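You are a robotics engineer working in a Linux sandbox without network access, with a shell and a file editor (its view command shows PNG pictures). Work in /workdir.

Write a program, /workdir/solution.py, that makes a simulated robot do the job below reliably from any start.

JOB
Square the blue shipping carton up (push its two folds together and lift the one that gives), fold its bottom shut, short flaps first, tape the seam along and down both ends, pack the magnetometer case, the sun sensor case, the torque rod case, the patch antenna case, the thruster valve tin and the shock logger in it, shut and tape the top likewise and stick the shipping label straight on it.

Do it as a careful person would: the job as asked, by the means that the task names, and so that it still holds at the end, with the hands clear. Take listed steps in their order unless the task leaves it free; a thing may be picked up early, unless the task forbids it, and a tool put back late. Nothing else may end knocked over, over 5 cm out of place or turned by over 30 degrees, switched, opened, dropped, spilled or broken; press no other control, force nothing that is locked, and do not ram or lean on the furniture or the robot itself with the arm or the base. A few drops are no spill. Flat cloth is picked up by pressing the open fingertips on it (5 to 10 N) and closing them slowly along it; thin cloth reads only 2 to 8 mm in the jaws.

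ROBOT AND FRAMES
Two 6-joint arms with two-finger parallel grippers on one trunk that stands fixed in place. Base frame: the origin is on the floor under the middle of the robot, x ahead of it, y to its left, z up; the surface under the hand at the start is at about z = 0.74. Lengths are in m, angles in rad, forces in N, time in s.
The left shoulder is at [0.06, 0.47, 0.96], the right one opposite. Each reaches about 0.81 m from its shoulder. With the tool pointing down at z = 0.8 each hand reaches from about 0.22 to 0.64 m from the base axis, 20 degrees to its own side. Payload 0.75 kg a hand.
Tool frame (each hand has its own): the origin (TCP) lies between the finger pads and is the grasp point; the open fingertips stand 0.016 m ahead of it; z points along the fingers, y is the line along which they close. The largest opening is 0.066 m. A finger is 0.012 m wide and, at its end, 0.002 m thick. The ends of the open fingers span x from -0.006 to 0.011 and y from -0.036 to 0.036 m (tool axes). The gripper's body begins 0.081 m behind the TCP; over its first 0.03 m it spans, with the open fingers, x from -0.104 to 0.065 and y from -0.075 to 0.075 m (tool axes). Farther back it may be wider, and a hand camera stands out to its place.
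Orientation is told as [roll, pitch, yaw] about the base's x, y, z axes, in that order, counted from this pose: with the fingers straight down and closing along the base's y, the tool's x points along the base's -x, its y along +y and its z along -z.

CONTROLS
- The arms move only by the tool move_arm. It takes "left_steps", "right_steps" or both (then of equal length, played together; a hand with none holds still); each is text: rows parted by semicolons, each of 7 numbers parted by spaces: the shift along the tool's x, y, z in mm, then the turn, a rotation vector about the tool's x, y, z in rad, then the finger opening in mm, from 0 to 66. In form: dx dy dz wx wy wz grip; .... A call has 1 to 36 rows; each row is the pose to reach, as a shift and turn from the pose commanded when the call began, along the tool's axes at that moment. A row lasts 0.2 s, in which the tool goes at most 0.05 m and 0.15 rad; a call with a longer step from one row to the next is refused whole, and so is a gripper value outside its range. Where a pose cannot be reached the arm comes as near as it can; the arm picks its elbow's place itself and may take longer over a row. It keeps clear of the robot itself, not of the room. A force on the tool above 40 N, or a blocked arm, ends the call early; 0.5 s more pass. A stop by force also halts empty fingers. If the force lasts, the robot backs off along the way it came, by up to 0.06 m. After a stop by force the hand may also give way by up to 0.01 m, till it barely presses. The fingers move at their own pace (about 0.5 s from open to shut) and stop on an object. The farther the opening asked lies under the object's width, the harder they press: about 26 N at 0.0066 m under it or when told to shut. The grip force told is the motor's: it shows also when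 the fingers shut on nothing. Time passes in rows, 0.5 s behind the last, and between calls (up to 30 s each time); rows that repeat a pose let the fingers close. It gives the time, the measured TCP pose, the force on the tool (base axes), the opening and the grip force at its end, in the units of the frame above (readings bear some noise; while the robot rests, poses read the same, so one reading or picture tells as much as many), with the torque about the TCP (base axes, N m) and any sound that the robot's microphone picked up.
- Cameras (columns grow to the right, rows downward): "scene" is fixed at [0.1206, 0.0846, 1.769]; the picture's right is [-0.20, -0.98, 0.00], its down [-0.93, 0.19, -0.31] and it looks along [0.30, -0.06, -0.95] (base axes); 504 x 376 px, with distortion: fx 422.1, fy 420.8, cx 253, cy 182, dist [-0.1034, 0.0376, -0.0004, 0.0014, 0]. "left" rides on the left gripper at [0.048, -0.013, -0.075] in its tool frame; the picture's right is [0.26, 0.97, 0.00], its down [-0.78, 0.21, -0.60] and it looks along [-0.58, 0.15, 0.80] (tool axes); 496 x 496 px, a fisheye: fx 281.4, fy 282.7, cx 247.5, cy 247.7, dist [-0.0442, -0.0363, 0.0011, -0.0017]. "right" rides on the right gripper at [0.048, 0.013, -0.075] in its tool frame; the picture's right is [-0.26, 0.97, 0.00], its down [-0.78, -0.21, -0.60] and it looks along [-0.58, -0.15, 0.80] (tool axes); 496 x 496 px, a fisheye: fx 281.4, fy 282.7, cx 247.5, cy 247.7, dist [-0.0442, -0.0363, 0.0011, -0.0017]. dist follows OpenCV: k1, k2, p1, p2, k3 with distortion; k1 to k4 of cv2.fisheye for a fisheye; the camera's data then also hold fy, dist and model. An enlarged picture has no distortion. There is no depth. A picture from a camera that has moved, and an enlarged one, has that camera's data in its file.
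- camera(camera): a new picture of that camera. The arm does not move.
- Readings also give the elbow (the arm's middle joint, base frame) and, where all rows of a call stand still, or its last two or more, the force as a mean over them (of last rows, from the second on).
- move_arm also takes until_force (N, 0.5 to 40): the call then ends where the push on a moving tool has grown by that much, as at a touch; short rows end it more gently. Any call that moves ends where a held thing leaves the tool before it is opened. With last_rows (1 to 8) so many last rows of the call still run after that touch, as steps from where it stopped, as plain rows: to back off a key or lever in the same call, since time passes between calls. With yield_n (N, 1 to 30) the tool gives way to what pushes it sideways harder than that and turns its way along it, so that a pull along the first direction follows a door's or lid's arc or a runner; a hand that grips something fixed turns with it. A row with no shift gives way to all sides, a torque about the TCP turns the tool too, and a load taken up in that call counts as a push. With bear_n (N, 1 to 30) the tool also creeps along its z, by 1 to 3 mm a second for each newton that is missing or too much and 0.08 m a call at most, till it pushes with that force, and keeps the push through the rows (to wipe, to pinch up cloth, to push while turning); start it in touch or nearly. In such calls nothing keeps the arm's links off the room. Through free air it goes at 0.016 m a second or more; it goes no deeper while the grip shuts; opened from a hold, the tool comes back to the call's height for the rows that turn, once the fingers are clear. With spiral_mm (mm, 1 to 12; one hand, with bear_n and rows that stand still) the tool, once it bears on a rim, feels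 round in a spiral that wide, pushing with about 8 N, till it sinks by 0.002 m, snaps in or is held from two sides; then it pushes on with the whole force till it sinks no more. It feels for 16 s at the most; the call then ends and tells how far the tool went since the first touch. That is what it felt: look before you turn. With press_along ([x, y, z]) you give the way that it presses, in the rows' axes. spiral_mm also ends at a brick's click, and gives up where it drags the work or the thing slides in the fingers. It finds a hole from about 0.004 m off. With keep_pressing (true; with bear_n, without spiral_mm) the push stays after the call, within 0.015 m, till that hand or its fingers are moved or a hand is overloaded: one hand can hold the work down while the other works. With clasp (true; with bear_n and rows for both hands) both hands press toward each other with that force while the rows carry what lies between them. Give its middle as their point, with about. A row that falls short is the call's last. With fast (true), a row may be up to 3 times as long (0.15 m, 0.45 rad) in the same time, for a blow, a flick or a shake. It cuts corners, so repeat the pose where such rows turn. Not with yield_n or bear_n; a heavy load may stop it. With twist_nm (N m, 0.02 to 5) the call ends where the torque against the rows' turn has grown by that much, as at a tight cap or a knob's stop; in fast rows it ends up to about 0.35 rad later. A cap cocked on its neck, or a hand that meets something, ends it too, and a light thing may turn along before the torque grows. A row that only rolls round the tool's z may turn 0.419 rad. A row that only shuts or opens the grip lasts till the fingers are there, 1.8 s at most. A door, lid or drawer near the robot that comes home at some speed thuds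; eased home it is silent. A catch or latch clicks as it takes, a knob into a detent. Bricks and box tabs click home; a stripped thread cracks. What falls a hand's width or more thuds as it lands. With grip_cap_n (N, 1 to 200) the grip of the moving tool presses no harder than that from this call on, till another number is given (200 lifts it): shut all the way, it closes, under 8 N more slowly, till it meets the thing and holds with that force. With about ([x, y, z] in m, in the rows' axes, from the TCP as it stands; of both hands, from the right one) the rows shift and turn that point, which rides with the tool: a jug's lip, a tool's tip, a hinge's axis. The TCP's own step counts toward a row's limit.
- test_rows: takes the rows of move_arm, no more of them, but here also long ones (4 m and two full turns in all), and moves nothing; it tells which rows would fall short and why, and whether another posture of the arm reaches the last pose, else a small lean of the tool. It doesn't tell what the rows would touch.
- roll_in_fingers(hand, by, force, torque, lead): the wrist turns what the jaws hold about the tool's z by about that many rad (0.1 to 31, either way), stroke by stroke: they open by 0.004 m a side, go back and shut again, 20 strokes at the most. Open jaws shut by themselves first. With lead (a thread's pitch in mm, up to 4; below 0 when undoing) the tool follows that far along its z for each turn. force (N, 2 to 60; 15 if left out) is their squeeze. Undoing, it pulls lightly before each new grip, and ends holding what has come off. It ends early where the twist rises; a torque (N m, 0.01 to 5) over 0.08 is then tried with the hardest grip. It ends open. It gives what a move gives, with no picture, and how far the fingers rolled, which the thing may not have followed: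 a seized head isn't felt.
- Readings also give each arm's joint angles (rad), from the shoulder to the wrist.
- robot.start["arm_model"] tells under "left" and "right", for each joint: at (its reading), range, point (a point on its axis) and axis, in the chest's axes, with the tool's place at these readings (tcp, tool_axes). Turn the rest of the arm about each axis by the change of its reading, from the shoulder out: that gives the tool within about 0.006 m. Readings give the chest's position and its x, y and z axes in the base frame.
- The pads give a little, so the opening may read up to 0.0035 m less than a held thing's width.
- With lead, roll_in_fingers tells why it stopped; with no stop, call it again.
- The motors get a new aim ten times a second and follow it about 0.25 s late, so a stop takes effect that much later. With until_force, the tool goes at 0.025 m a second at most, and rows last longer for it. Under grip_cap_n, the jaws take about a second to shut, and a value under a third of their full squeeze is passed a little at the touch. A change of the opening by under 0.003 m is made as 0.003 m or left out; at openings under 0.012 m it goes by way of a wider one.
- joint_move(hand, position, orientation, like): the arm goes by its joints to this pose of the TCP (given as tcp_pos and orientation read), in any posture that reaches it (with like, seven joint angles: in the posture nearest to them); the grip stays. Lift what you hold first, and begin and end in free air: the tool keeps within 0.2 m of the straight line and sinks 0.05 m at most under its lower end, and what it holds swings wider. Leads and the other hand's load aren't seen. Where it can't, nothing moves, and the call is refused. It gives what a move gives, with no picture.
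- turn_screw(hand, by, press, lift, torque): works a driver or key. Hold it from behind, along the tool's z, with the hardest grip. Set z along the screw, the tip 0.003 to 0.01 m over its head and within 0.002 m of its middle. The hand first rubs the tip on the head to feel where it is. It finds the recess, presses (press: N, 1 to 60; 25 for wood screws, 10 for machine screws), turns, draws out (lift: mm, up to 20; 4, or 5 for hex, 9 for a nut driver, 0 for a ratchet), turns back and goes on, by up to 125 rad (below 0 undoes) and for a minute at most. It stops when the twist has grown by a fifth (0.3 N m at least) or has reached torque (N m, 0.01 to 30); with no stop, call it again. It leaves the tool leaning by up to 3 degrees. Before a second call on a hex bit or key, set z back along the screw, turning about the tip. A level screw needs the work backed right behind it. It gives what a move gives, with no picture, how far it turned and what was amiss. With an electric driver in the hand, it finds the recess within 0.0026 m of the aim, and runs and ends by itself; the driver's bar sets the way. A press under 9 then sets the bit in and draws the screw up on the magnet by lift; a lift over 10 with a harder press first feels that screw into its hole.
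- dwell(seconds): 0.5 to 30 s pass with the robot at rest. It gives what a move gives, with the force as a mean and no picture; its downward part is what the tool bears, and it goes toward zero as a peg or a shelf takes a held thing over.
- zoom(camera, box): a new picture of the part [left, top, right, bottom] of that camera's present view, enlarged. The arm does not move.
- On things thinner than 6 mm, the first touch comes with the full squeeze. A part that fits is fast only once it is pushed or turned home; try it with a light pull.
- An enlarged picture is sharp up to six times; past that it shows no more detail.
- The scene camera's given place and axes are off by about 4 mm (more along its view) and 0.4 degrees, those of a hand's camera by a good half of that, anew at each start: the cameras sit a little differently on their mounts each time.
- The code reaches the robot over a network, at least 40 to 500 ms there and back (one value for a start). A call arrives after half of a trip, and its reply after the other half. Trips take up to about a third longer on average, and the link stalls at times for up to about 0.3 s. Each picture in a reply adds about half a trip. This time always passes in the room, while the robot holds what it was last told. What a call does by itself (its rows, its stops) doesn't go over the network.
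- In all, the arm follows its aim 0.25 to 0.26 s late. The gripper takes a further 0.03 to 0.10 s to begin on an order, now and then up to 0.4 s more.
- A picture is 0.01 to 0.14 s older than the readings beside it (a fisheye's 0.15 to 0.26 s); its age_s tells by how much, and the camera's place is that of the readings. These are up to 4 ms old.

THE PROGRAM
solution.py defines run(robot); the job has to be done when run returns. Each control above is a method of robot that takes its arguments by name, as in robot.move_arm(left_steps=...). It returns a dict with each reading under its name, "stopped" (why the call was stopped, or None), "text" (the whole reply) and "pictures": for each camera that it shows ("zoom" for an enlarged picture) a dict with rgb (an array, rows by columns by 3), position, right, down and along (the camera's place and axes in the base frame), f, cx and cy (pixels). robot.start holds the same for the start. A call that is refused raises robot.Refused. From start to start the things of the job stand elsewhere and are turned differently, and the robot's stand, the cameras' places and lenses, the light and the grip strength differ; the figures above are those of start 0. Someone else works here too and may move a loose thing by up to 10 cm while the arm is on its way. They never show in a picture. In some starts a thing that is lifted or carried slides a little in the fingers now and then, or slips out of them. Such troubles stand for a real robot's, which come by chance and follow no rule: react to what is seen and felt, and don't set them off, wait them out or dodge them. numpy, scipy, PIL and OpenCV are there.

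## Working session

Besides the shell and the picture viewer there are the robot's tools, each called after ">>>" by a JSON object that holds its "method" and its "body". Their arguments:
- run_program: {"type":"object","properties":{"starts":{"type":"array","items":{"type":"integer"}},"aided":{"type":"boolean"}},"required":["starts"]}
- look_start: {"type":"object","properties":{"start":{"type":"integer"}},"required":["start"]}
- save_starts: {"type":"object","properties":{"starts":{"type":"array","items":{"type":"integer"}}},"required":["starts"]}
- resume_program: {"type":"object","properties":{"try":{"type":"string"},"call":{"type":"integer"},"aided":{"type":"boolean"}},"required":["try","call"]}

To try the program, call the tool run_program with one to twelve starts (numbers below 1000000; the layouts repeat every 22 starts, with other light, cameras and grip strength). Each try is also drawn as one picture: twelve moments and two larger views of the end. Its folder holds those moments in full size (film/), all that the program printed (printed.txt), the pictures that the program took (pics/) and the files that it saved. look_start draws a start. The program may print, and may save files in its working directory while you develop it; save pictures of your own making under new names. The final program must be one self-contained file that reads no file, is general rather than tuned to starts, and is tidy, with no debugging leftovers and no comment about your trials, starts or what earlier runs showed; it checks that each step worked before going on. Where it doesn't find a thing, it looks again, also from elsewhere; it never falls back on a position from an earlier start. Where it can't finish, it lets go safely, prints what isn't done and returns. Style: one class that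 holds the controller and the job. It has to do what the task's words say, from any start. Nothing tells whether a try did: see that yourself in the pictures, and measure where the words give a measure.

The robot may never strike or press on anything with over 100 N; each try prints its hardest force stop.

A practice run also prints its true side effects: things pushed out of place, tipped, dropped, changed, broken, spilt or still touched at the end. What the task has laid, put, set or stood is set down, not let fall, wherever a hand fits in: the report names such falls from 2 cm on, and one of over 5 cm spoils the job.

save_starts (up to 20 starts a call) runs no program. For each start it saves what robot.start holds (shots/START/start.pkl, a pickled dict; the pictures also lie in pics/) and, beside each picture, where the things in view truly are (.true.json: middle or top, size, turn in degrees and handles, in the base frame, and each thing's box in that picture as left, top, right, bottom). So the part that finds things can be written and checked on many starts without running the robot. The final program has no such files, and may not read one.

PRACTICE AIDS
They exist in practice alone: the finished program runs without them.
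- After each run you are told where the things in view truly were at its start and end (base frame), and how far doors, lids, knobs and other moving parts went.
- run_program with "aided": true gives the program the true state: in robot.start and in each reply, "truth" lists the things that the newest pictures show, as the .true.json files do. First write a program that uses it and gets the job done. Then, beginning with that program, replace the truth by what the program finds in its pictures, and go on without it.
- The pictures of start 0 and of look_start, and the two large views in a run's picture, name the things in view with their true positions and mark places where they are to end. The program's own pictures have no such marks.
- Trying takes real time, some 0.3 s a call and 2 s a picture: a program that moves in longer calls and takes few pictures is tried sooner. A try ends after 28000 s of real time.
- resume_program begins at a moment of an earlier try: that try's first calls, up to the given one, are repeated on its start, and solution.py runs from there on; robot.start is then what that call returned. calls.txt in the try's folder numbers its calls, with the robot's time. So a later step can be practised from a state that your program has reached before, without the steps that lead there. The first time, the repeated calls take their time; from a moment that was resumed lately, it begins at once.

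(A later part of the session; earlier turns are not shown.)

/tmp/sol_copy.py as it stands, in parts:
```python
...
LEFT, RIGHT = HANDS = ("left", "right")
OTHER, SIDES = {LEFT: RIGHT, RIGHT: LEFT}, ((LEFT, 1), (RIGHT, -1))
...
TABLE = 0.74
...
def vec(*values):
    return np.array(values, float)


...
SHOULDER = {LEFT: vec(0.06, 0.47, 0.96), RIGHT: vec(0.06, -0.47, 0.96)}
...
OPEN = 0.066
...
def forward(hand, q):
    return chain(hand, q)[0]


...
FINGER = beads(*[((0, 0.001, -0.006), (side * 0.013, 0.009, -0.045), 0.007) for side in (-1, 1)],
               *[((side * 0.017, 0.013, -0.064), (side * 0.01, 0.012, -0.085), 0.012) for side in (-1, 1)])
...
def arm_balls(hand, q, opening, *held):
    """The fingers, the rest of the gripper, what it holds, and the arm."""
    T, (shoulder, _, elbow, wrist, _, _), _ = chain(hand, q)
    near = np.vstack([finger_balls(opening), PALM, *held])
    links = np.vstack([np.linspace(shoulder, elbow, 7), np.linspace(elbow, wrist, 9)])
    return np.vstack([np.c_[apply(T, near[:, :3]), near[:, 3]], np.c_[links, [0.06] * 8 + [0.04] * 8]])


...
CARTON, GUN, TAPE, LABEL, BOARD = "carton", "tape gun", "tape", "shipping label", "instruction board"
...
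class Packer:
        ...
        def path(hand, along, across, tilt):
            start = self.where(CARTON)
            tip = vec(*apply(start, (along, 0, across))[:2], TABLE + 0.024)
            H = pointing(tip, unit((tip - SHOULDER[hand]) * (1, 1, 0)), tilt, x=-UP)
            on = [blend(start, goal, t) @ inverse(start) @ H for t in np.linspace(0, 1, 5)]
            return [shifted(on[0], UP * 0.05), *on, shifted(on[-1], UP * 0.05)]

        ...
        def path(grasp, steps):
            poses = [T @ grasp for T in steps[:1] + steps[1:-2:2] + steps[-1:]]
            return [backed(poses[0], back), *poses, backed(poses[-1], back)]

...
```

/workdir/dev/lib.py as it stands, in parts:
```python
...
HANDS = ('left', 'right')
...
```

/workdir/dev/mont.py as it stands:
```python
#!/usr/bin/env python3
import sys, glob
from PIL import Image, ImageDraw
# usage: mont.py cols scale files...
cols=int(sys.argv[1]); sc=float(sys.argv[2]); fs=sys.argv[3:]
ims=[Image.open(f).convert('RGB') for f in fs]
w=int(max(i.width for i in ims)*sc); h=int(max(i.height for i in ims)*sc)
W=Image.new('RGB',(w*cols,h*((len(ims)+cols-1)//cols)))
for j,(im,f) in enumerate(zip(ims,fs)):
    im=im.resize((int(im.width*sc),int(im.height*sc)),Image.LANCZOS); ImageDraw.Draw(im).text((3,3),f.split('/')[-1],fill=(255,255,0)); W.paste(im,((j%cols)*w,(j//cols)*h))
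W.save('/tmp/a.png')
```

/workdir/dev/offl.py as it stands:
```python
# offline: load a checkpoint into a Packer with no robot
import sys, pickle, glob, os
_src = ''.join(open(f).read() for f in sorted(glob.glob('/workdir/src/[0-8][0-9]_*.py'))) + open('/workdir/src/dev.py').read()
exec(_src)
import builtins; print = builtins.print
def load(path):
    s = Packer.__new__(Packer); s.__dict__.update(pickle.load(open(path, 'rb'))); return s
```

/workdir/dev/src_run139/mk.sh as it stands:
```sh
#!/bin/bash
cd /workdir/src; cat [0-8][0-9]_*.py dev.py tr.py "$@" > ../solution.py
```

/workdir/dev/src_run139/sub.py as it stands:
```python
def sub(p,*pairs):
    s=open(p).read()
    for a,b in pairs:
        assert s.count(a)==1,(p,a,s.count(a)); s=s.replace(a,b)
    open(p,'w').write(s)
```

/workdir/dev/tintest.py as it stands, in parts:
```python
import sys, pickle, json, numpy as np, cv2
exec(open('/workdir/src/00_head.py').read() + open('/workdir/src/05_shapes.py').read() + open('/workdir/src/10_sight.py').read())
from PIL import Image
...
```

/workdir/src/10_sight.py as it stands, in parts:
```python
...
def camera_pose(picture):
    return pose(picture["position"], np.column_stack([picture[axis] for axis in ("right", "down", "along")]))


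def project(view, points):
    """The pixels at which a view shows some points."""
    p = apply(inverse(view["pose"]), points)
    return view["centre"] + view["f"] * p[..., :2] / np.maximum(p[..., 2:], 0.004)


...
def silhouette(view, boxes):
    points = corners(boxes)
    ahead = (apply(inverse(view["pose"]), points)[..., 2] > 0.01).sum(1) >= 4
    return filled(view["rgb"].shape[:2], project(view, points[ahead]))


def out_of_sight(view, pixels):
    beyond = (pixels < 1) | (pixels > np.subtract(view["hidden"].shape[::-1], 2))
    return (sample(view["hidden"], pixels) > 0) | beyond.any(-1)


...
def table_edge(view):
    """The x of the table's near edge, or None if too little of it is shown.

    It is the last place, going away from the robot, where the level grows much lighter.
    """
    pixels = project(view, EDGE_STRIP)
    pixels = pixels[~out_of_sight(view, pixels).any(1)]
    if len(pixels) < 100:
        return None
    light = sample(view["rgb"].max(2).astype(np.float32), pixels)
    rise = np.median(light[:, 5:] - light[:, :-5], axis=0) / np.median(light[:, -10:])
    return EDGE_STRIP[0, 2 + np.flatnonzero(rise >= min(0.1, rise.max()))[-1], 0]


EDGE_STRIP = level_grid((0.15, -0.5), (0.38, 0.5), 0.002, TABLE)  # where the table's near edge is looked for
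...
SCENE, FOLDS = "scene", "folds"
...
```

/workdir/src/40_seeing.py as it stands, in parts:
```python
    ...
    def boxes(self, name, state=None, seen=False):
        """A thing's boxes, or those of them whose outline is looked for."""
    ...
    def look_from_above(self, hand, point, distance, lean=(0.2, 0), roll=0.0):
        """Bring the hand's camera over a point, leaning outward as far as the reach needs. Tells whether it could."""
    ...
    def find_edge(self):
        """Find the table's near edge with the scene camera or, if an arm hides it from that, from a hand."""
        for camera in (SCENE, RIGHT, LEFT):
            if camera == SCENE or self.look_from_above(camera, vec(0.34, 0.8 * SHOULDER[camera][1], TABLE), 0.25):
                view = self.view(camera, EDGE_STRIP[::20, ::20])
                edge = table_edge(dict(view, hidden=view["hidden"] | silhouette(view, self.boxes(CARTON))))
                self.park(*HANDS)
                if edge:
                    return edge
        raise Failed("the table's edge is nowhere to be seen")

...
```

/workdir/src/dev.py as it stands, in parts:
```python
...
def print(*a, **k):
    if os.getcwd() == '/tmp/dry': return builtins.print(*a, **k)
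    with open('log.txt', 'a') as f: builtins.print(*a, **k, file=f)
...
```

```bash
cd /workdir; grep "EDGE\|Mishap" runs/140_start*/log.txt | cut -c5-120; tail -22 runs/140_start138/log.txt | cut -c1-150;  python3 dev/mont.py 4 0.8 runs/140_start138/edge*.png runs/140_start1064/edge*.png runs/140_start135/edge*.png
```

```text
/140_start1034/log.txt:EDGE 0.19 scene
/140_start1034/log.txt:EDGE left None 89
/140_start1034/log.txt:EDGE right None 3
/140_start1047/log.txt:EDGE 0.246 scene
/140_start1047/log.txt:EDGE left 0.24600000000000008 190
/140_start1047/log.txt:EDGE right None 5
/140_start1064/log.txt:EDGE 0.19 left
/140_start1064/log.txt:EDGE left 0.19000000000000003 118
/140_start1064/log.txt:EDGE right None 14
/140_start1099/log.txt:EDGE 0.246 scene
/140_start1099/log.txt:EDGE left 0.24800000000000008 120
/140_start1099/log.txt:EDGE right None 0
/140_start110/log.txt:EDGE 0.19 scene
/140_start110/log.txt:EDGE left 0.19000000000000003 113
/140_start110/log.txt:EDGE right None 1
/140_start135/log.txt:EDGE 0.296 scene
/140_start135/log.txt:EDGE left 0.29200000000000015 109
/140_start135/log.txt:EDGE right None 7
/140_start138/log.txt:Mishap: the table's edge is nowhere to be seen.
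/140_start138/log.txt:Mishap: the table's edge is nowhere to be seen.
/140_start138/log.txt:Mishap: the table's edge is nowhere to be seen.
/140_start138/log.txt:Mishap: the table's edge is nowhere to be seen.
/140_start143/log.txt:EDGE 0.244 scene
/140_start143/log.txt:EDGE left 0.24400000000000008 101
/140_start143/log.txt:EDGE right None 40
  [6] fit carton scene 0.85 [ 0.426 -0.034  0.74 ] 95.2 [2. 0. 0. 0. 0.] 
  [7] fit instruction scene 0.94 [0.685 0.062 0.742] 0.4  
  [10] fit carton left 1.01 [ 0.422 -0.036  0.74 ] 95.1 [2. 0. 0. 0. 0.] [ 1.2 -0.1  0.2 -6.6  0.5 -3. ]
  [13] fit carton left 0.99 [ 0.421 -0.036  0.74 ] 95.1 [2. 0. 0. 0. 0.] [ 1.3 -0.1 -0.1 -6.6  1.3 -3.2]
  [16] fit carton left 0.98 [ 0.42  -0.036  0.74 ] 95.1 [2. 0. 0. 0. 0.] [ 1.4  0.  -0.4 -6.7  1.1 -3. ]
  [19] fit carton left 1.00 [ 0.425 -0.036  0.74 ] 94.9 [2. 0. 0. 0. 0.] [ 1.5  0.2 -0.5 -6.9  1.1 -2.3]
  [23] fit carton right 0.99 [ 0.429 -0.033  0.74 ] 95.3 [2. 0. 0. 0. 0.] [-0.3 -0.3  0.2 -0.9 -0.3  4. ]
  [26] fit carton right 1.00 [ 0.43  -0.031  0.74 ] 95.4 [2. 0. 0. 0. 0.] [-0.  -0.3  0.2 -0.9 -0.7  4.2]
  [29] fit carton right 1.00 [ 0.429 -0.03   0.74 ] 95.2 [2. 0. 0. 0. 0.] [ 0.1 -0.5  0.6 -0.8 -0.9  4.7]
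  [32] fit carton right 1.00 [ 0.43 -0.03  0.74] 95.3 [2. 0. 0. 0. 0.] [ 0.2 -0.3  0.7 -1.3 -1.   4.6]
 truth None 
checkpoint s0 call 33
== 1 find the things
Mishap: the table's edge is nowhere to be seen.
Mishap: the table's edge is nowhere to be seen.
Mishap: the table's edge is nowhere to be seen.
Mishap: the table's edge is nowhere to be seen.
 truth None 
checkpoint s1 call 69
NOT DONE find the things
 truth None 
[69] t=138 end | l [0.151 0.611 1.042] e[ 0  0 -1] F[2 3 3] g65.9 | r [ 0.149 -0.611  1.042] e[-1  0 -1] F[ 2 -3  1] g65.9Traceback (most recent call last):
  File "/workdir/dev/mont.py", line 6, in <module>
    ims=[Image.open(f).convert('RGB') for f in fs]
         ~~~~~~~~~~^^^
    fp = builtins.open(filename, "rb")
FileNotFoundError: [Errno 2] No such file or directory: 'runs/140_start138/edge*.png'
```

View /tmp/a.png

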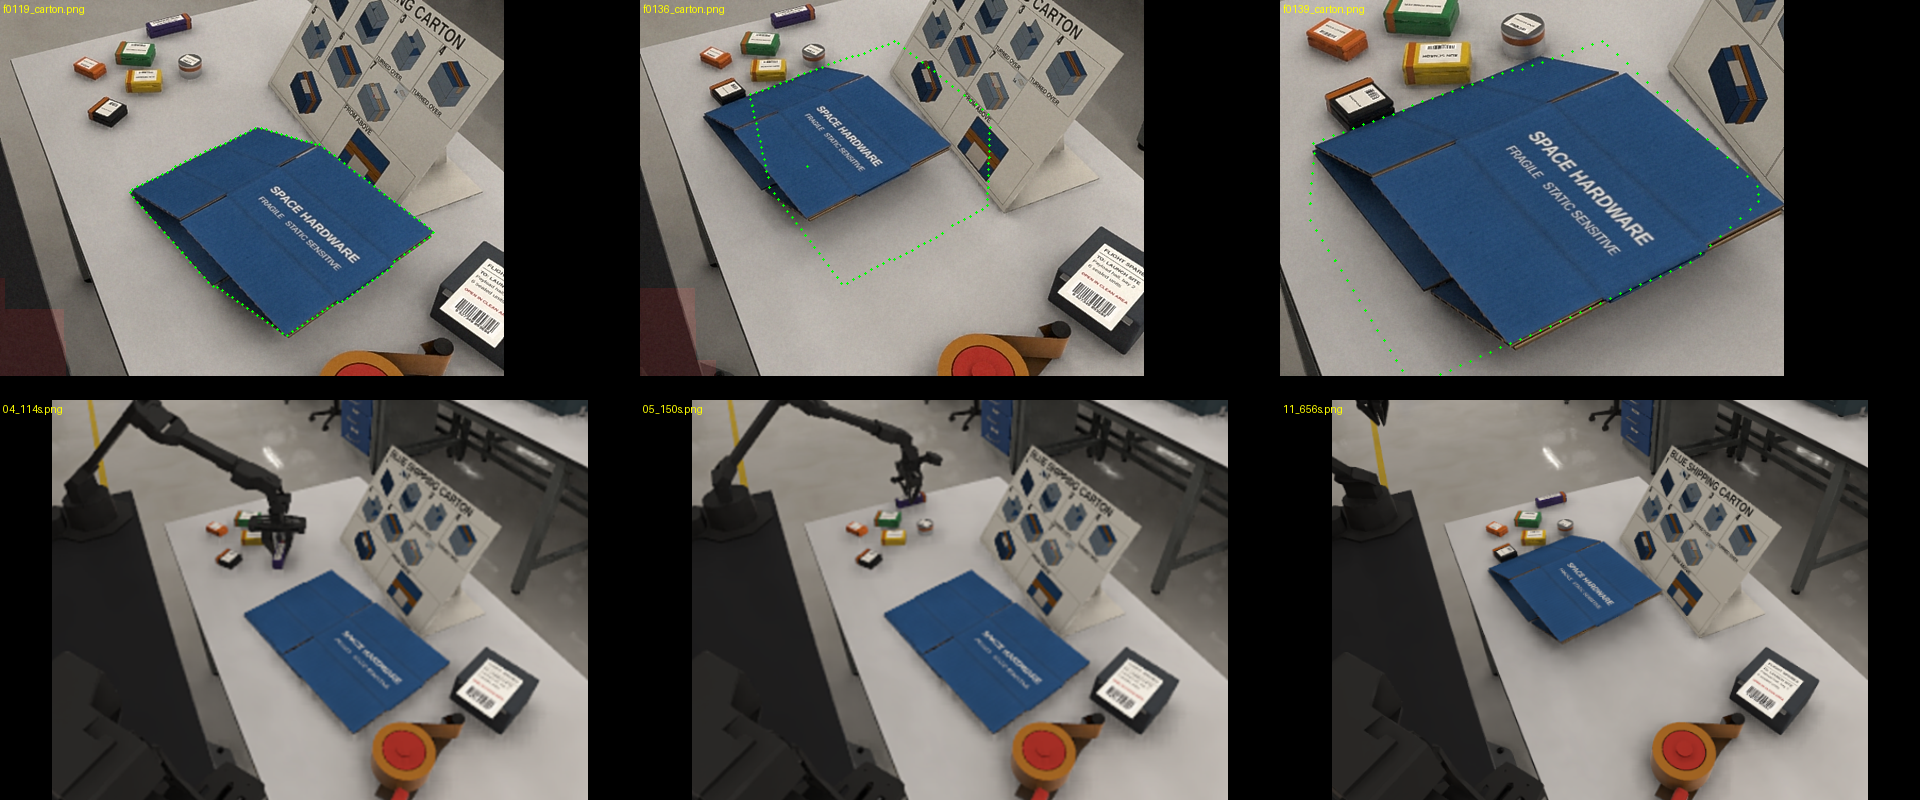

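```bash
cd /workdir; rm /tmp/a.png; cat > /tmp/t8.py <<'E'
exec(open('/workdir/dev/offl.py').read())
import json
for st in (138,143,135,110):
  s=load(f'runs/140_start{st}/s0.pkl')
  s.travel=lambda hand,q,*a,**k: setattr(s,'lastq',q)
  for hand in HANDS:
    o=[]
    for x,dist,lean in ((0.34,0.25,0.2),(0.4,0.25,0.2),(0.42,0.25,0.2),(0.45,0.25,0.2),(0.42,0.3,0.2),(0.42,0.3,0.0)):
        ok=s.look_from_above(hand, vec(x, 0.8 * SHOULDER[hand][1], TABLE), dist,(lean,0))
        T=forward(hand,s.lastq)@s.mounts[hand]
        view=dict(rgb=np.zeros((496,496,3),np.uint8),pose=T,f=115,centre=vec(248,248))
        balls=arm_balls(hand,s.lastq,OPEN)[:2*len(FINGER)]
        cubes = np.concatenate([balls[:, None, :3], view["pose"][:3, :3].T * balls[:, 3, None, None]], axis=1)
        view["hidden"] = silhouette(view, cubes)|silhouette(view,s.boxes(CARTON))
        o.append((ok,int((~out_of_sight(view,project(view,EDGE_STRIP)).any(1)).sum())))
    print(st,hand,o)
E
python3 /tmp/t8.py; python3 dev/mont.py 4 0.8 runs/140_start1064/edge_*.png runs/140_start135/edge_*.png
```

```text
138 left [(True, 96), (True, 0), (True, 0), (True, 0), (True, 0), (True, 0)]
138 right [(True, 55), (True, 0), (True, 0), (True, 0), (True, 0), (True, 0)]
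143 left [(True, 107), (True, 0), (True, 0), (True, 0), (True, 0), (True, 0)]
143 right [(True, 48), (True, 0), (True, 0), (True, 0), (True, 0), (True, 0)]
135 left [(True, 124), (True, 0), (True, 0), (True, 0), (True, 0), (True, 0)]
135 right [(True, 37), (True, 0), (True, 0), (True, 0), (True, 0), (True, 0)]
110 left [(True, 132), (True, 0), (True, 0), (True, 0), (True, 0), (True, 0)]
110 right [(True, 23), (True, 0), (True, 0), (True, 0), (True, 0), (True, 0)]
```

View /tmp/a.png

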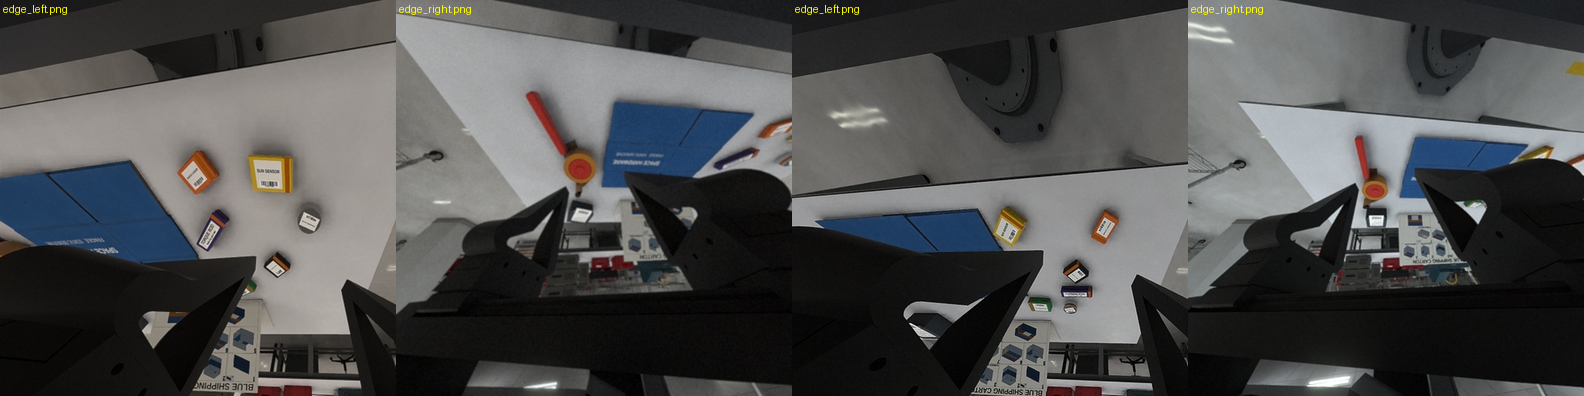

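```bash
cd /workdir; sed -i 's/for x,dist,lean in .*/for x,dist,lean in ((0.31,0.25,0.2),(0.28,0.25,0.2),(0.25,0.25,0.2),(0.3,0.3,0.2),(0.3,0.25,0.0),(0.33,0.25,0.0)):/' /tmp/t8.py; python3 /tmp/t8.py
```

```text
138 left [(True, 160), (True, 128), (True, 126), (True, 160), (True, 161), (True, 161)]
138 right [(True, 129), (True, 128), (True, 128), (True, 128), (True, 128), (True, 128)]
143 left [(True, 174), (True, 129), (True, 127), (True, 174), (True, 158), (True, 175)]
143 right [(True, 116), (True, 116), (True, 116), (True, 115), (True, 116), (True, 116)]
135 left [(True, 184), (True, 133), (True, 126), (True, 183), (True, 165), (True, 184)]
135 right [(True, 110), (True, 110), (True, 109), (True, 109), (True, 110), (True, 110)]
110 left [(True, 192), (True, 129), (True, 127), (True, 192), (True, 166), (True, 191)]
110 right [(True, 95), (True, 94), (True, 95), (True, 94), (True, 95), (True, 95)]
```

```bash
cd /workdir/src; PYTHONPATH=. python3 - <<'E'
from sub import sub
sub('10_sight.py',('if len(pixels) < 100:','if len(pixels) < 80:'),
('rise = np.median(light[:, 5:] - light[:, :-5], axis=0) / np.median(light[:, -10:])','rise = np.percentile(light[:, 5:] - light[:, :-5], 35, axis=0) / np.median(light[:, -10:])'))
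sub('40_seeing.py',('''        for camera in (SCENE, RIGHT, LEFT):
            if camera == SCENE or self.look_from_above(camera, vec(0.34, 0.8 * SHOULDER[camera][1], TABLE), 0.25):
''','''        for camera, y in ((SCENE, 0), (LEFT, 0.35), (RIGHT, -0.38)):
            if camera == SCENE or self.look_from_above(camera, vec(0.3, y, TABLE), 0.25, (0, 0)):
'''))
E
cd ..; cat > /tmp/t7.py <<'E'
exec(open('/workdir/dev/offl.py').read())
import json,re,collections
n=0;none=[]
for f in sorted(glob.glob('runs/1[0-3][0-9]_start*/s0.pkl')):
    k=int(re.search(r'start(\d+)',f).group(1)); D=os.path.dirname(f)
    s=load(f)
    z=sorted(glob.glob(D+'/pics/*_zoom.png'))[0]
    pic=json.load(open(z[:-3]+'json')); rgb=np.array(Image.open(z).convert('RGB'))
    view=dict(rgb=rgb,pose=camera_pose(pic),f=pic['f'],centre=vec(pic['cx'],pic['cy']))
    parks=getattr(s,'parks',None) or {h:vec(sd,-0.75,2.2,0,1.55,0) for h,sd in SIDES}
    balls=np.vstack([arm_balls(h,parks[h],OPEN) for h in HANDS])
    cubes = np.concatenate([balls[:, None, :3], view["pose"][:3, :3].T * balls[:, 3, None, None]], axis=1)
    view["hidden"] = silhouette(view, cubes)|silhouette(view,s.boxes(CARTON))
    e=table_edge(view); n+=1
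    if e is None: none.append(k)
    elif abs(e-s.edge)>0.005: print(k,k%22,round(s.edge,3),e)
print(n,none)
E
python3 /tmp/t7.py; cd src; ./mk.sh y.py; cp ../solution.py /tmp/sol_copy.py; SOL=/tmp/sol_copy.py N=8 ./dryall.sh 1 17 2>&1 | tail -5
```

```text
108 [138, 1061, 1064, 1084, 138]
1: == 18 see that the label is straight NOTE 0.35,0.00,90  NOTE 0.35,-0.16,135  NOTE 0.35,0.04,90  NOTE 0.35,-0.10,145   dry end 1 1269.7
17: == 18 see that the label is straight NOTE 0.35,0.00,90  NOTE 0.35,-0.16,135  NOTE 0.35,0.04,90  NOTE 0.35,-0.10,145   dry end 17 1253.
```

>>> {"method": "run_program", "body": {"starts": [138,1064,1061,1038,1029,1099,1034,1047]}}

```text
start 138: the program ran to its end; ended at 2058 s after 973 calls; force stops 0; side effects: none; picture: runs/141_start138/film.png
truly, at the start (base frame, m): blue shipping carton middle [0.423, 0.058, 0.742], turned -85.0 degrees; magnetometer case middle [0.492, 0.458, 0.754], turned 11.0 degrees; blue shipping carton inside top [0.379, 0.054, 0.828], turned -85.0 degrees; sun sensor case middle [0.303, 0.261, 0.753], turned 77.0 degrees; torque rod case middle [0.519, 0.311, 0.754], turned -170.0 degrees; patch antenna case middle [0.646, 0.377, 0.751], turned 22.0 degrees; thruster valve tin middle [0.382, 0.253, 0.756], turned -108.0 degrees; shock logger middle [0.355, 0.379, 0.75], turned -54.0 degrees; shipping label middle [0.76, -0.315, 0.815], turned -128.0 degrees; blue shipping carton front bottom flap middle [0.33, 0.05, 0.742], turned to 0.0 degrees (shut 90.0, open 0.0); blue shipping carton left bottom flap middle [0.33, 0.085, 0.749], turned to 0.0 degrees (shut 90.0, open 0.0); blue shipping carton back bottom flap middle [0.344, -0.119, 0.752], turned to 0.0 degrees (shut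 90.0, open 0.0); blue shipping carton left wall middle [0.42, 0.093, 0.749], turned to 2.0 degrees (shut 90.0, open 0.0); blue shipping carton back wall middle [0.438, -0.111, 0.752], turned to 178.0 degrees (shut 90.0, open 0.0); blue shipping carton left top flap middle [0.51, 0.101, 0.749], turned to 0.0 degrees (shut 90.0, open 0.0); blue shipping carton front top flap middle [0.517, 0.066, 0.742], turned to 0.0 degrees (shut 90.0, open 0.0)
truly, at the end (base frame, m): blue shipping carton middle [0.393, -0.023, 0.792], turned -31.0 degrees; magnetometer case middle [0.426, -0.103, 0.761], turned 145.0 degrees; blue shipping carton inside top [0.349, -0.097, 0.748], turned -31.0 degrees; sun sensor case middle [0.365, -0.057, 0.758], turned -30.0 degrees; torque rod case middle [0.383, -0.156, 0.761], turned -27.0 degrees; patch antenna case middle [0.299, -0.02, 0.758], turned -118.0 degrees; thruster valve tin middle [0.311, -0.118, 0.762], turned -55.0 degrees; shock logger middle [0.26, -0.081, 0.757], turned 144.0 degrees; shipping label middle [0.324, -0.126, 0.846], turned 59.0 degrees
truly, parts that move: blue shipping carton front bottom flap turns from 90 (shut) to 0 (open) degrees: 0 at the start, -0.4 to 90.3 on the way, 90 at the end; blue shipping carton left bottom flap turns from 90 (shut) to 0 (open) degrees: 0 at the start, 0 to 149.5 on the way, 89.7 at the end; blue shipping carton back bottom flap turns from 90 (shut) to 0 (open) degrees: 0 at the start, -0.2 to 90.3 on the way, 90 at the end; blue shipping carton left wall turns from 90 (shut) to 0 (open) degrees: 2 at the start, 2 to 99.5 on the way, 90.7 at the end; blue shipping carton back wall turns from 90 (shut) to 0 (open) degrees: 178 at the start, 45 to 178 on the way, 89.3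 at the end; blue shipping carton left top flap turns from 90 (shut) to 0 (open) degrees: 0 at the start, 0 to 143.6 on the way, 89.9 at the end; blue shipping carton front top flap turns from 90 (shut) to 0 (open) degrees: 0 at the start, -0.2 to 90.3 on the way, 90.2 at the end; blue shipping carton back top flap turns from 90 (shut) to 0 (open) degrees: 0 at the start, -2 to 90.3 on the way, 89.9 at the end

start 1064: the program ran to its end; ended at 939 s after 627 calls; force stops 0; side effects: none; picture: runs/141_start1064/film.png
truly, at the start (base frame, m): blue shipping carton middle [0.396, -0.042, 0.742], turned -89.0 degrees; magnetometer case middle [0.553, 0.166, 0.754], turned 115.0 degrees; blue shipping carton inside top [0.351, -0.043, 0.828], turned -89.0 degrees; sun sensor case middle [0.293, 0.323, 0.753], turned 84.0 degrees; torque rod case middle [0.381, 0.162, 0.754], turned 129.0 degrees; patch antenna case middle [0.48, 0.294, 0.751], turned 128.0 degrees; thruster valve tin middle [0.368, 0.384, 0.756], turned -117.0 degrees; shock logger middle [0.284, 0.19, 0.75], turned 113.0 degrees; shipping label middle [0.678, -0.421, 0.815], turned -109.0 degrees; blue shipping carton front bottom flap middle [0.302, -0.043, 0.742], turned to 0.0 degrees (shut 90.0, open 0.0); blue shipping carton left bottom flap middle [0.305, -0.008, 0.749], turned to 0.0 degrees (shut 90.0, open 0.0); blue shipping carton left wall middle [0.395, -0.007, 0.749], turned to 2.0 degrees (shut 90.0, open 0.0); blue shipping carton back bottom flap middle [0.304, -0.213, 0.752], turned to 0.0 degrees (shut 90.0, open 0.0); blue shipping carton back wall middle [0.398, -0.212, 0.752], turned to 178.0 degrees (shut 90.0, open 0.0); blue shipping carton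 left top flap middle [0.485, -0.006, 0.749], turned to 0.0 degrees (shut 90.0, open 0.0); blue shipping carton front top flap middle [0.49, -0.041, 0.742], turned to 0.0 degrees (shut 90.0, open 0.0)
truly, at the end (base frame, m): blue shipping carton middle [0.299, -0.209, 0.876], turned -42.0 degrees; magnetometer case middle [0.553, 0.166, 0.754], turned 115.0 degrees; blue shipping carton inside top [0.357, -0.144, 0.921], turned -42.0 degrees; sun sensor case middle [0.293, 0.323, 0.753], turned 84.0 degrees; torque rod case middle [0.389, 0.248, 0.754], turned 146.0 degrees; patch antenna case middle [0.494, 0.427, 0.751], turned 150.0 degrees; thruster valve tin middle [0.368, 0.384, 0.756], turned -117.0 degrees; shock logger middle [0.284, 0.19, 0.75], turned 113.0 degrees; shipping label middle [0.678, -0.421, 0.815], turned -109.0 degrees
truly, parts that move: blue shipping carton front bottom flap turns from 90 (shut) to 0 (open) degrees: 0 at the start, 0 to 90.3 on the way, 90.2 at the end; blue shipping carton left bottom flap turns from 90 (shut) to 0 (open) degrees: 0 at the start, 0 to 149.3 on the way, 90.5 at the end; blue shipping carton left wall turns from 90 (shut) to 0 (open) degrees: 2 at the start, 2 to 100.5 on the way, 92.1 at the end; blue shipping carton back bottom flap turns from 90 (shut) to 0 (open) degrees: 0 at the start, -0.5 to 90.3 on the way, 90.3 at the end; blue shipping carton back wall turns from 90 (shut) to 0 (open) degrees: 178 at the start, 45 to 178 on the way, 87.9 at the end; blue shipping carton left top flap turns from 90 (shut) to 0 (open) degrees: 0 at the start, 0 to 0 on the way, 0 at the end; blue shipping carton front top flap turns from 90 (shut) to 0 (open) degrees: 0 at the start, 0 to 1.3 on the way,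 0.8 at the end; blue shipping carton back top flap turns from 90 (shut) to 0 (open) degrees: 0 at the start, -0.1 to 1.5 on the way, 1.5 at the end
NOT DONE turn the carton over

start 1061: the program ran to its end; ended at 1430 s after 594 calls; force stops 0; side effects: none; picture: runs/141_start1061/film.png
truly, at the start (base frame, m): blue shipping carton middle [0.358, 0.023, 0.742], turned -89.0 degrees; magnetometer case middle [0.479, 0.206, 0.754], turned -82.0 degrees; blue shipping carton inside top [0.314, 0.022, 0.828], turned -89.0 degrees; sun sensor case middle [0.447, 0.359, 0.753], turned 106.0 degrees; torque rod case middle [0.589, 0.176, 0.754], turned -20.0 degrees; patch antenna case middle [0.486, 0.456, 0.751], turned 139.0 degrees; thruster valve tin middle [0.39, 0.237, 0.756], turned 4.0 degrees; shock logger middle [0.347, 0.336, 0.75], turned 145.0 degrees; shipping label middle [0.727, -0.324, 0.815], turned -91.0 degrees; blue shipping carton left wall middle [0.357, 0.058, 0.749], turned to 2.0 degrees (shut 90.0, open 0.0); blue shipping carton left bottom flap middle [0.268, 0.056, 0.749], turned to 0.0 degrees (shut 90.0, open 0.0); blue shipping carton front bottom flap middle [0.264, 0.021, 0.742], turned to 0.0 degrees (shut 90.0, open 0.0); blue shipping carton left top flap middle [0.447, 0.06, 0.749], turned to 0.0 degrees (shut 90.0, open 0.0); blue shipping carton front top flap middle [0.452, 0.025, 0.742], turned to 0.0 degrees (shut 90.0, open 0.0); blue shipping carton back wall middle [0.362, -0.147, 0.752], turned to 178.0 degrees (shut 90.0, open 0.0); blue shipping carton back bottom flap middle [0.268, -0.149, 0.752], turned to 0.0 degrees (shut 90.0, open 0.0)
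truly, at the end (base frame, m): blue shipping carton middle [0.389, -0.03, 0.792], turned -31.0 degrees; magnetometer case middle [0.432, -0.111, 0.761], turned -33.0 degrees; blue shipping carton inside top [0.345, -0.105, 0.748], turned -31.0 degrees; sun sensor case middle [0.358, -0.067, 0.758], turned -32.0 degrees; torque rod case middle [0.384, -0.165, 0.761], turned -29.0 degrees; patch antenna case middle [0.29, -0.027, 0.758], turned 65.0 degrees; thruster valve tin middle [0.311, -0.127, 0.761], turned 177.0 degrees; shock logger middle [0.255, -0.086, 0.757], turned 143.0 degrees; shipping label middle [0.325, -0.138, 0.846], turned 59.0 degrees
truly, parts that move: blue shipping carton left wall turns from 90 (shut) to 0 (open) degrees: 2 at the start, 2 to 92.1 on the way, 90.8 at the end; blue shipping carton left bottom flap turns from 90 (shut) to 0 (open) degrees: 0 at the start, 0 to 149.5 on the way, 89.7 at the end; blue shipping carton front bottom flap turns from 90 (shut) to 0 (open) degrees: 0 at the start, -0.5 to 90.3 on the way, 90 at the end; blue shipping carton left top flap turns from 90 (shut) to 0 (open) degrees: 0 at the start, 0 to 143.6 on the way, 89.7 at the end; blue shipping carton front top flap turns from 90 (shut) to 0 (open) degrees: 0 at the start, 0 to 90.3 on the way, 90 at the end; blue shipping carton back wall turns from 90 (shut) to 0 (open) degrees: 178 at the start, 45 to 178 on the way, 89.2 at the end; blue shipping carton back bottom flap turns from 90 (shut) to 0 (open) degrees: 0 at the start, -0.5 to 90.3 on the way, 90 at the end; blue shipping carton back top flap turns from 90 (shut) to 0 (open) degrees: 0 at the start, -1.1 to 90.3 on the way, 90 at the end

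start 1038: the program ran to its end; ended at 1590 s after 646 calls; force stops 0; side effects: none; picture: runs/141_start1038/film.png
truly, at the start (base frame, m): blue shipping carton middle [0.355, 0.014, 0.742], turned -77.0 degrees; magnetometer case middle [0.452, 0.347, 0.754], turned 130.0 degrees; blue shipping carton inside top [0.311, 0.004, 0.828], turned -77.0 degrees; sun sensor case middle [0.295, 0.361, 0.753], turned -83.0 degrees; torque rod case middle [0.651, 0.191, 0.754], turned -94.0 degrees; patch antenna case middle [0.435, 0.251, 0.751], turned -99.0 degrees; thruster valve tin middle [0.584, 0.301, 0.756], turned -6.0 degrees; shock logger middle [0.367, 0.467, 0.75], turned 113.0 degrees; shipping label middle [0.728, -0.36, 0.815], turned -74.0 degrees; blue shipping carton left bottom flap middle [0.259, 0.028, 0.749], turned to 0.0 degrees (shut 90.0, open 0.0); blue shipping carton front bottom flap middle [0.263, -0.007, 0.742], turned to 0.0 degrees (shut 90.0, open 0.0); blue shipping carton left wall middle [0.347, 0.048, 0.749], turned to 2.0 degrees (shut 90.0, open 0.0); blue shipping carton back bottom flap middle [0.301, -0.173, 0.752], turned to 0.0 degrees (shut 90.0, open 0.0); blue shipping carton back wall middle [0.392, -0.152, 0.752], turned to 178.0 degrees (shut 90.0, open 0.0); blue shipping carton left top flap middle [0.435, 0.068, 0.749], turned to 0.0 degrees (shut 90.0, open 0.0); blue shipping carton front top flap middle [0.446, 0.034, 0.742], turned to 0.0 degrees (shut 90.0, open 0.0)
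truly, at the end (base frame, m): blue shipping carton middle [0.396, -0.03, 0.792], turned -32.0 degrees; magnetometer case middle [0.425, -0.108, 0.761], turned 145.0 degrees; blue shipping carton inside top [0.35, -0.104, 0.748], turned -32.0 degrees; sun sensor case middle [0.365, -0.065, 0.758], turned 146.0 degrees; torque rod case middle [0.378, -0.164, 0.761], turned -30.0 degrees; patch antenna case middle [0.298, -0.023, 0.758], turned 154.0 degrees; thruster valve tin middle [0.314, -0.122, 0.762], turned -135.0 degrees; shock logger middle [0.261, -0.083, 0.757], turned -38.0 degrees; shipping label middle [0.327, -0.136, 0.845], turned 58.0 degrees
truly, parts that move: blue shipping carton left bottom flap turns from 90 (shut) to 0 (open) degrees: 0 at the start, 0 to 149.5 on the way, 89.7 at the end; blue shipping carton front bottom flap turns from 90 (shut) to 0 (open) degrees: 0 at the start, 0 to 90.3 on the way, 90 at the end; blue shipping carton left wall turns from 90 (shut) to 0 (open) degrees: 2 at the start, 2 to 92.1 on the way, 90.9 at the end; blue shipping carton back bottom flap turns from 90 (shut) to 0 (open) degrees: 0 at the start, -0.1 to 90.3 on the way, 90 at the end; blue shipping carton back wall turns from 90 (shut) to 0 (open) degrees: 178 at the start, 45 to 178 on the way, 89.1 at the end; blue shipping carton left top flap turns from 90 (shut) to 0 (open) degrees: 0 at the start, 0 to 143.6 on the way, 89.9 at the end; blue shipping carton front top flap turns from 90 (shut) to 0 (open) degrees: 0 at the start, 0 to 90.3 on the way, 90.2 at the end; blue shipping carton back top flap turns from 90 (shut) to 0 (open) degrees: 0 at the start, -0.5 to 90.3 on the way, 90 at the end

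start 1029: the program ran to its end; ended at 1475 s after 637 calls; force stops 0; side effects: none; picture: runs/141_start1029/film.png
truly, at the start (base frame, m): blue shipping carton middle [0.501, -0.066, 0.742], turned -78.0 degrees; magnetometer case middle [0.482, 0.399, 0.754], turned 148.0 degrees; blue shipping carton inside top [0.457, -0.075, 0.828], turned -78.0 degrees; sun sensor case middle [0.303, 0.098, 0.753], turned -88.0 degrees; torque rod case middle [0.501, 0.192, 0.754], turned 58.0 degrees; patch antenna case middle [0.373, 0.236, 0.751], turned 124.0 degrees; thruster valve tin middle [0.568, 0.302, 0.756], turned -62.0 degrees; shock logger middle [0.382, 0.395, 0.75], turned -60.0 degrees; shipping label middle [0.682, -0.434, 0.815], turned -72.0 degrees; blue shipping carton left bottom flap middle [0.406, -0.05, 0.749], turned to 0.0 degrees (shut 90.0, open 0.0); blue shipping carton front bottom flap middle [0.409, -0.086, 0.742], turned to 0.0 degrees (shut 90.0, open 0.0); blue shipping carton back bottom flap middle [0.445, -0.252, 0.752], turned to 0.0 degrees (shut 90.0, open 0.0); blue shipping carton left wall middle [0.494, -0.032, 0.749], turned to 2.0 degrees (shut 90.0, open 0.0); blue shipping carton right bottom flap middle [0.456, -0.285, 0.745], turned to -0.0 degrees (shut 90.0, open 0.0); blue shipping carton back wall middle [0.536, -0.232, 0.752], turned to 178.0 degrees (shut 90.0, open 0.0); blue shipping carton left top flap middle [0.582, -0.013, 0.749], turned to 0.0 degrees (shut 90.0, open 0.0)
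truly, at the end (base frame, m): blue shipping carton middle [0.397, -0.031, 0.792], turned -30.0 degrees; magnetometer case middle [0.432, -0.112, 0.761], turned 146.0 degrees; blue shipping carton inside top [0.354, -0.106, 0.748], turned -30.0 degrees; sun sensor case middle [0.364, -0.068, 0.758], turned 149.0 degrees; torque rod case middle [0.388, -0.167, 0.761], turned 153.0 degrees; patch antenna case middle [0.299, -0.028, 0.758], turned 156.0 degrees; thruster valve tin middle [0.317, -0.128, 0.761], turned -3.0 degrees; shock logger middle [0.268, -0.094, 0.757], turned 146.0 degrees; shipping label middle [0.335, -0.137, 0.846], turned 59.0 degrees; red tape gun middle [0.445, -0.492, 0.769], turned 34.0 degrees
truly, parts that move: blue shipping carton left bottom flap turns from 90 (shut) to 0 (open) degrees: 0 at the start, 0 to 149.8 on the way, 89.7 at the end; blue shipping carton front bottom flap turns from 90 (shut) to 0 (open) degrees: 0 at the start, 0 to 90.3 on the way, 90 at the end; blue shipping carton back bottom flap turns from 90 (shut) to 0 (open) degrees: 0 at the start, -0.7 to 90.3 on the way, 90 at the end; blue shipping carton left wall turns from 90 (shut) to 0 (open) degrees: 2 at the start, 2 to 92.1 on the way, 90.9 at the end; blue shipping carton right bottom flap turns from 90 (shut) to 0 (open) degrees: -0 at the start, -0 to 149.1 on the way, 89.7 at the end; blue shipping carton back wall turns from 90 (shut) to 0 (open) degrees: 178 at the start, 45 to 178 on the way, 89.1 at the end; blue shipping carton left top flap turns from 90 (shut) to 0 (open) degrees: 0 at the start, 0 to 143.6 on the way, 89.9 at the end; blue shipping carton front top flap turns from 90 (shut) to 0 (open) degrees: 0 at the start, 0 to 90.3 on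 the way, 90.2 at the end

start 1099: the program ran to its end; ended at 1587 s after 641 calls; force stops 0; side effects: none; picture: runs/141_start1099/film.png
truly, at the start (base frame, m): blue shipping carton middle [0.449, -0.066, 0.742], turned -106.0 degrees; magnetometer case middle [0.417, 0.339, 0.754], turned -151.0 degrees; blue shipping carton inside top [0.406, -0.053, 0.828], turned -106.0 degrees; sun sensor case middle [0.548, 0.326, 0.753], turned 133.0 degrees; torque rod case middle [0.59, 0.104, 0.754], turned -58.0 degrees; patch antenna case middle [0.491, 0.129, 0.751], turned 123.0 degrees; thruster valve tin middle [0.309, 0.13, 0.756], turned 179.0 degrees; shock logger middle [0.399, 0.216, 0.75], turned 135.0 degrees; shipping label middle [0.776, -0.412, 0.815], turned -110.0 degrees; blue shipping carton back bottom flap middle [0.311, -0.202, 0.752], turned to 0.0 degrees (shut 90.0, open 0.0); blue shipping carton front bottom flap middle [0.359, -0.039, 0.742], turned to 0.0 degrees (shut 90.0, open 0.0); blue shipping carton back wall middle [0.401, -0.229, 0.752], turned to 178.0 degrees (shut 90.0, open 0.0); blue shipping carton left bottom flap middle [0.373, -0.007, 0.749], turned to 0.0 degrees (shut 90.0, open 0.0); blue shipping carton left wall middle [0.459, -0.032, 0.749], turned to 2.0 degrees (shut 90.0, open 0.0); blue shipping carton back top flap middle [0.491, -0.255, 0.752], turned to 0.0 degrees (shut 90.0, open 0.0); blue shipping carton front top flap middle [0.539, -0.092, 0.742], turned to 0.0 degrees (shut 90.0, open 0.0)
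truly, at the end (base frame, m): blue shipping carton middle [0.395, -0.031, 0.792], turned -31.0 degrees; magnetometer case middle [0.435, -0.111, 0.761], turned -33.0 degrees; blue shipping carton inside top [0.351, -0.105, 0.748], turned -31.0 degrees; sun sensor case middle [0.368, -0.07, 0.758], turned -30.0 degrees; torque rod case middle [0.383, -0.169, 0.761], turned -28.0 degrees; patch antenna case middle [0.299, -0.032, 0.758], turned 63.0 degrees; thruster valve tin middle [0.314, -0.13, 0.761], turned -124.0 degrees; shock logger middle [0.262, -0.095, 0.757], turned -29.0 degrees; shipping label middle [0.327, -0.136, 0.845], turned 59.0 degrees; red tape gun middle [0.424, -0.504, 0.769], turned -24.0 degrees
truly, parts that move: blue shipping carton back bottom flap turns from 90 (shut) to 0 (open) degrees: 0 at the start, 0 to 90.4 on the way, 90 at the end; blue shipping carton front bottom flap turns from 90 (shut) to 0 (open) degrees: 0 at the start, 0 to 90.3 on the way, 90 at the end; blue shipping carton back wall turns from 90 (shut) to 0 (open) degrees: 178 at the start, 45 to 178 on the way, 89.3 at the end; blue shipping carton left bottom flap turns from 90 (shut) to 0 (open) degrees: 0 at the start, 0 to 150.7 on the way, 89.7 at the end; blue shipping carton left wall turns from 90 (shut) to 0 (open) degrees: 2 at the start, 2 to 92.1 on the way, 90.7 at the end; blue shipping carton back top flap turns from 90 (shut) to 0 (open) degrees: 0 at the start, -1.6 to 90.3 on the way, 89.9 at the end; blue shipping carton front top flap turns from 90 (shut) to 0 (open) degrees: 0 at the start, 0 to 90.3 on the way, 90.2 at the end; blue shipping carton left top flap turns from 90 (shut) to 0 (open) degrees: 0 at the start, 0 to 143.6 on the way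, 89.9 at the end

start 1034: the program ran to its end; ended at 1538 s after 650 calls; force stops 0; side effects: none; picture: runs/141_start1034/film.png
truly, at the start (base frame, m): blue shipping carton middle [0.391, -0.018, 0.742], turned -96.0 degrees; magnetometer case middle [0.532, 0.235, 0.754], turned -41.0 degrees; blue shipping carton inside top [0.346, -0.013, 0.828], turned -96.0 degrees; sun sensor case middle [0.585, 0.082, 0.753], turned 87.0 degrees; torque rod case middle [0.401, 0.359, 0.754], turned -23.0 degrees; patch antenna case middle [0.442, 0.157, 0.751], turned 100.0 degrees; thruster valve tin middle [0.304, 0.316, 0.756], turned 8.0 degrees; shock logger middle [0.334, 0.212, 0.75], turned 44.0 degrees; shipping label middle [0.658, -0.363, 0.815], turned -92.0 degrees; blue shipping carton back wall middle [0.374, -0.187, 0.752], turned to 178.0 degrees (shut 90.0, open 0.0); blue shipping carton back bottom flap middle [0.28, -0.177, 0.752], turned to 0.0 degrees (shut 90.0, open 0.0); blue shipping carton right bottom flap middle [0.281, -0.213, 0.745], turned to -0.0 degrees (shut 90.0, open 0.0); blue shipping carton right wall middle [0.37, -0.222, 0.745], turned to 2.0 degrees (shut 90.0, open 0.0); blue shipping carton front bottom flap middle [0.297, -0.008, 0.742], turned to 0.0 degrees (shut 90.0, open 0.0); blue shipping carton back top flap middle [0.467, -0.196, 0.752], turned to 0.0 degrees (shut 90.0, open 0.0); blue shipping carton left bottom flap middle [0.305, 0.026, 0.749], turned to 0.0 degrees (shut 90.0, open 0.0)
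truly, at the end (base frame, m): blue shipping carton middle [0.396, -0.031, 0.792], turned -32.0 degrees; magnetometer case middle [0.43, -0.111, 0.761], turned 144.0 degrees; sun sensor case middle [0.363, -0.069, 0.758], turned 148.0 degrees; torque rod case middle [0.386, -0.165, 0.761], turned 151.0 degrees; patch antenna case middle [0.301, -0.025, 0.758], turned 63.0 degrees; thruster valve tin middle [0.321, -0.131, 0.759], turned 71.0 degrees; shock logger middle [0.264, -0.086, 0.757], turned -37.0 degrees; shipping label middle [0.326, -0.135, 0.846], turned 58.0 degrees
truly, parts that move: blue shipping carton back wall turns from 90 (shut) to 0 (open) degrees: 178 at the start, 45 to 178 on the way, 89.3 at the end; blue shipping carton back bottom flap turns from 90 (shut) to 0 (open) degrees: 0 at the start, -1.3 to 90.3 on the way, 90 at the end; blue shipping carton right bottom flap turns from 90 (shut) to 0 (open) degrees: -0 at the start, -0 to 147.5 on the way, 89.7 at the end; blue shipping carton right wall turns from 90 (shut) to 0 (open) degrees: 2 at the start, 2 to 135 on the way, 90.7 at the end; blue shipping carton front bottom flap turns from 90 (shut) to 0 (open) degrees: 0 at the start, 0 to 90.3 on the way, 90 at the end; blue shipping carton back top flap turns from 90 (shut) to 0 (open) degrees: 0 at the start, -1 to 90.3 on the way, 89.9 at the end; blue shipping carton left bottom flap turns from 90 (shut) to 0 (open) degrees: 0 at the start, 0 to 150.9 on the way, 89.7 at the end; blue shipping carton left wall turns from 90 (shut) to 0 (open) degrees: 2 at the start, 2 to 92.1 on the way, 90.7 at the end

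start 1047: the program ran to its end; ended at 1659 s after 662 calls; force stops 0; side effects: none; picture: runs/141_start1047/film.png
truly, at the start (base frame, m): blue shipping carton middle [0.42, -0.145, 0.742], turned -90.0 degrees; magnetometer case middle [0.44, 0.094, 0.754], turned -1.0 degrees; blue shipping carton inside top [0.375, -0.145, 0.828], turned -90.0 degrees; sun sensor case middle [0.282, 0.02, 0.753], turned 94.0 degrees; torque rod case middle [0.677, -0.176, 0.754], turned 80.0 degrees; patch antenna case middle [0.598, -0.082, 0.751], turned 155.0 degrees; thruster valve tin middle [0.552, 0.23, 0.756], turned 157.0 degrees; shock logger middle [0.469, 0.225, 0.75], turned 51.0 degrees; shipping label middle [0.685, -0.55, 0.815], turned -90.0 degrees; blue shipping carton left bottom flap middle [0.33, -0.11, 0.749], turned to 0.0 degrees (shut 90.0, open 0.0); blue shipping carton front bottom flap middle [0.326, -0.145, 0.742], turned to 0.0 degrees (shut 90.0, open 0.0); blue shipping carton left wall middle [0.42, -0.11, 0.749], turned to 2.0 degrees (shut 90.0, open 0.0); blue shipping carton back bottom flap middle [0.326, -0.315, 0.752], turned to 0.0 degrees (shut 90.0, open 0.0); blue shipping carton back wall middle [0.42, -0.315, 0.752], turned to 178.0 degrees (shut 90.0, open 0.0); blue shipping carton right bottom flap middle [0.33, -0.35, 0.745], turned to -0.0 degrees (shut 90.0, open 0.0); blue shipping carton left top flap middle [0.51, -0.11, 0.749], turned to 0.0 degrees (shut 90.0, open 0.0)
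truly, at the end (base frame, m): blue shipping carton middle [0.392, -0.023, 0.792], turned -31.0 degrees; magnetometer case middle [0.43, -0.107, 0.761], turned 144.0 degrees; blue shipping carton inside top [0.347, -0.097, 0.748], turned -31.0 degrees; sun sensor case middle [0.36, -0.056, 0.758], turned -32.0 degrees; thruster valve tin middle [0.317, -0.12, 0.761], turned -7.0 degrees; shock logger middle [0.267, -0.08, 0.757], turned -30.0 degrees; shipping label middle [0.322, -0.129, 0.845], turned 59.0 degrees; red tape gun middle [0.43, -0.569, 0.769], turned 6.0 degrees
truly, parts that move: blue shipping carton left bottom flap turns from 90 (shut) to 0 (open) degrees: 0 at the start, 0 to 148.5 on the way, 89.7 at the end; blue shipping carton front bottom flap turns from 90 (shut) to 0 (open) degrees: 0 at the start, -0.1 to 90.3 on the way, 90 at the end; blue shipping carton left wall turns from 90 (shut) to 0 (open) degrees: 2 at the start, 2 to 92.1 on the way, 90.8 at the end; blue shipping carton back bottom flap turns from 90 (shut) to 0 (open) degrees: 0 at the start, -0.9 to 90.3 on the way, 90 at the end; blue shipping carton back wall turns from 90 (shut) to 0 (open) degrees: 178 at the start, 45 to 178 on the way, 89.2 at the end; blue shipping carton right bottom flap turns from 90 (shut) to 0 (open) degrees: -0 at the start, -0 to 148.2 on the way, 89.7 at the end; blue shipping carton left top flap turns from 90 (shut) to 0 (open) degrees: 0 at the start, 0 to 143.6 on the way, 89.9 at the end; blue shipping carton front top flap turns from 90 (shut) to 0 (open) degrees: 0 at the start, -0.8 to 90.3 on the way, 90.2 at the end
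```

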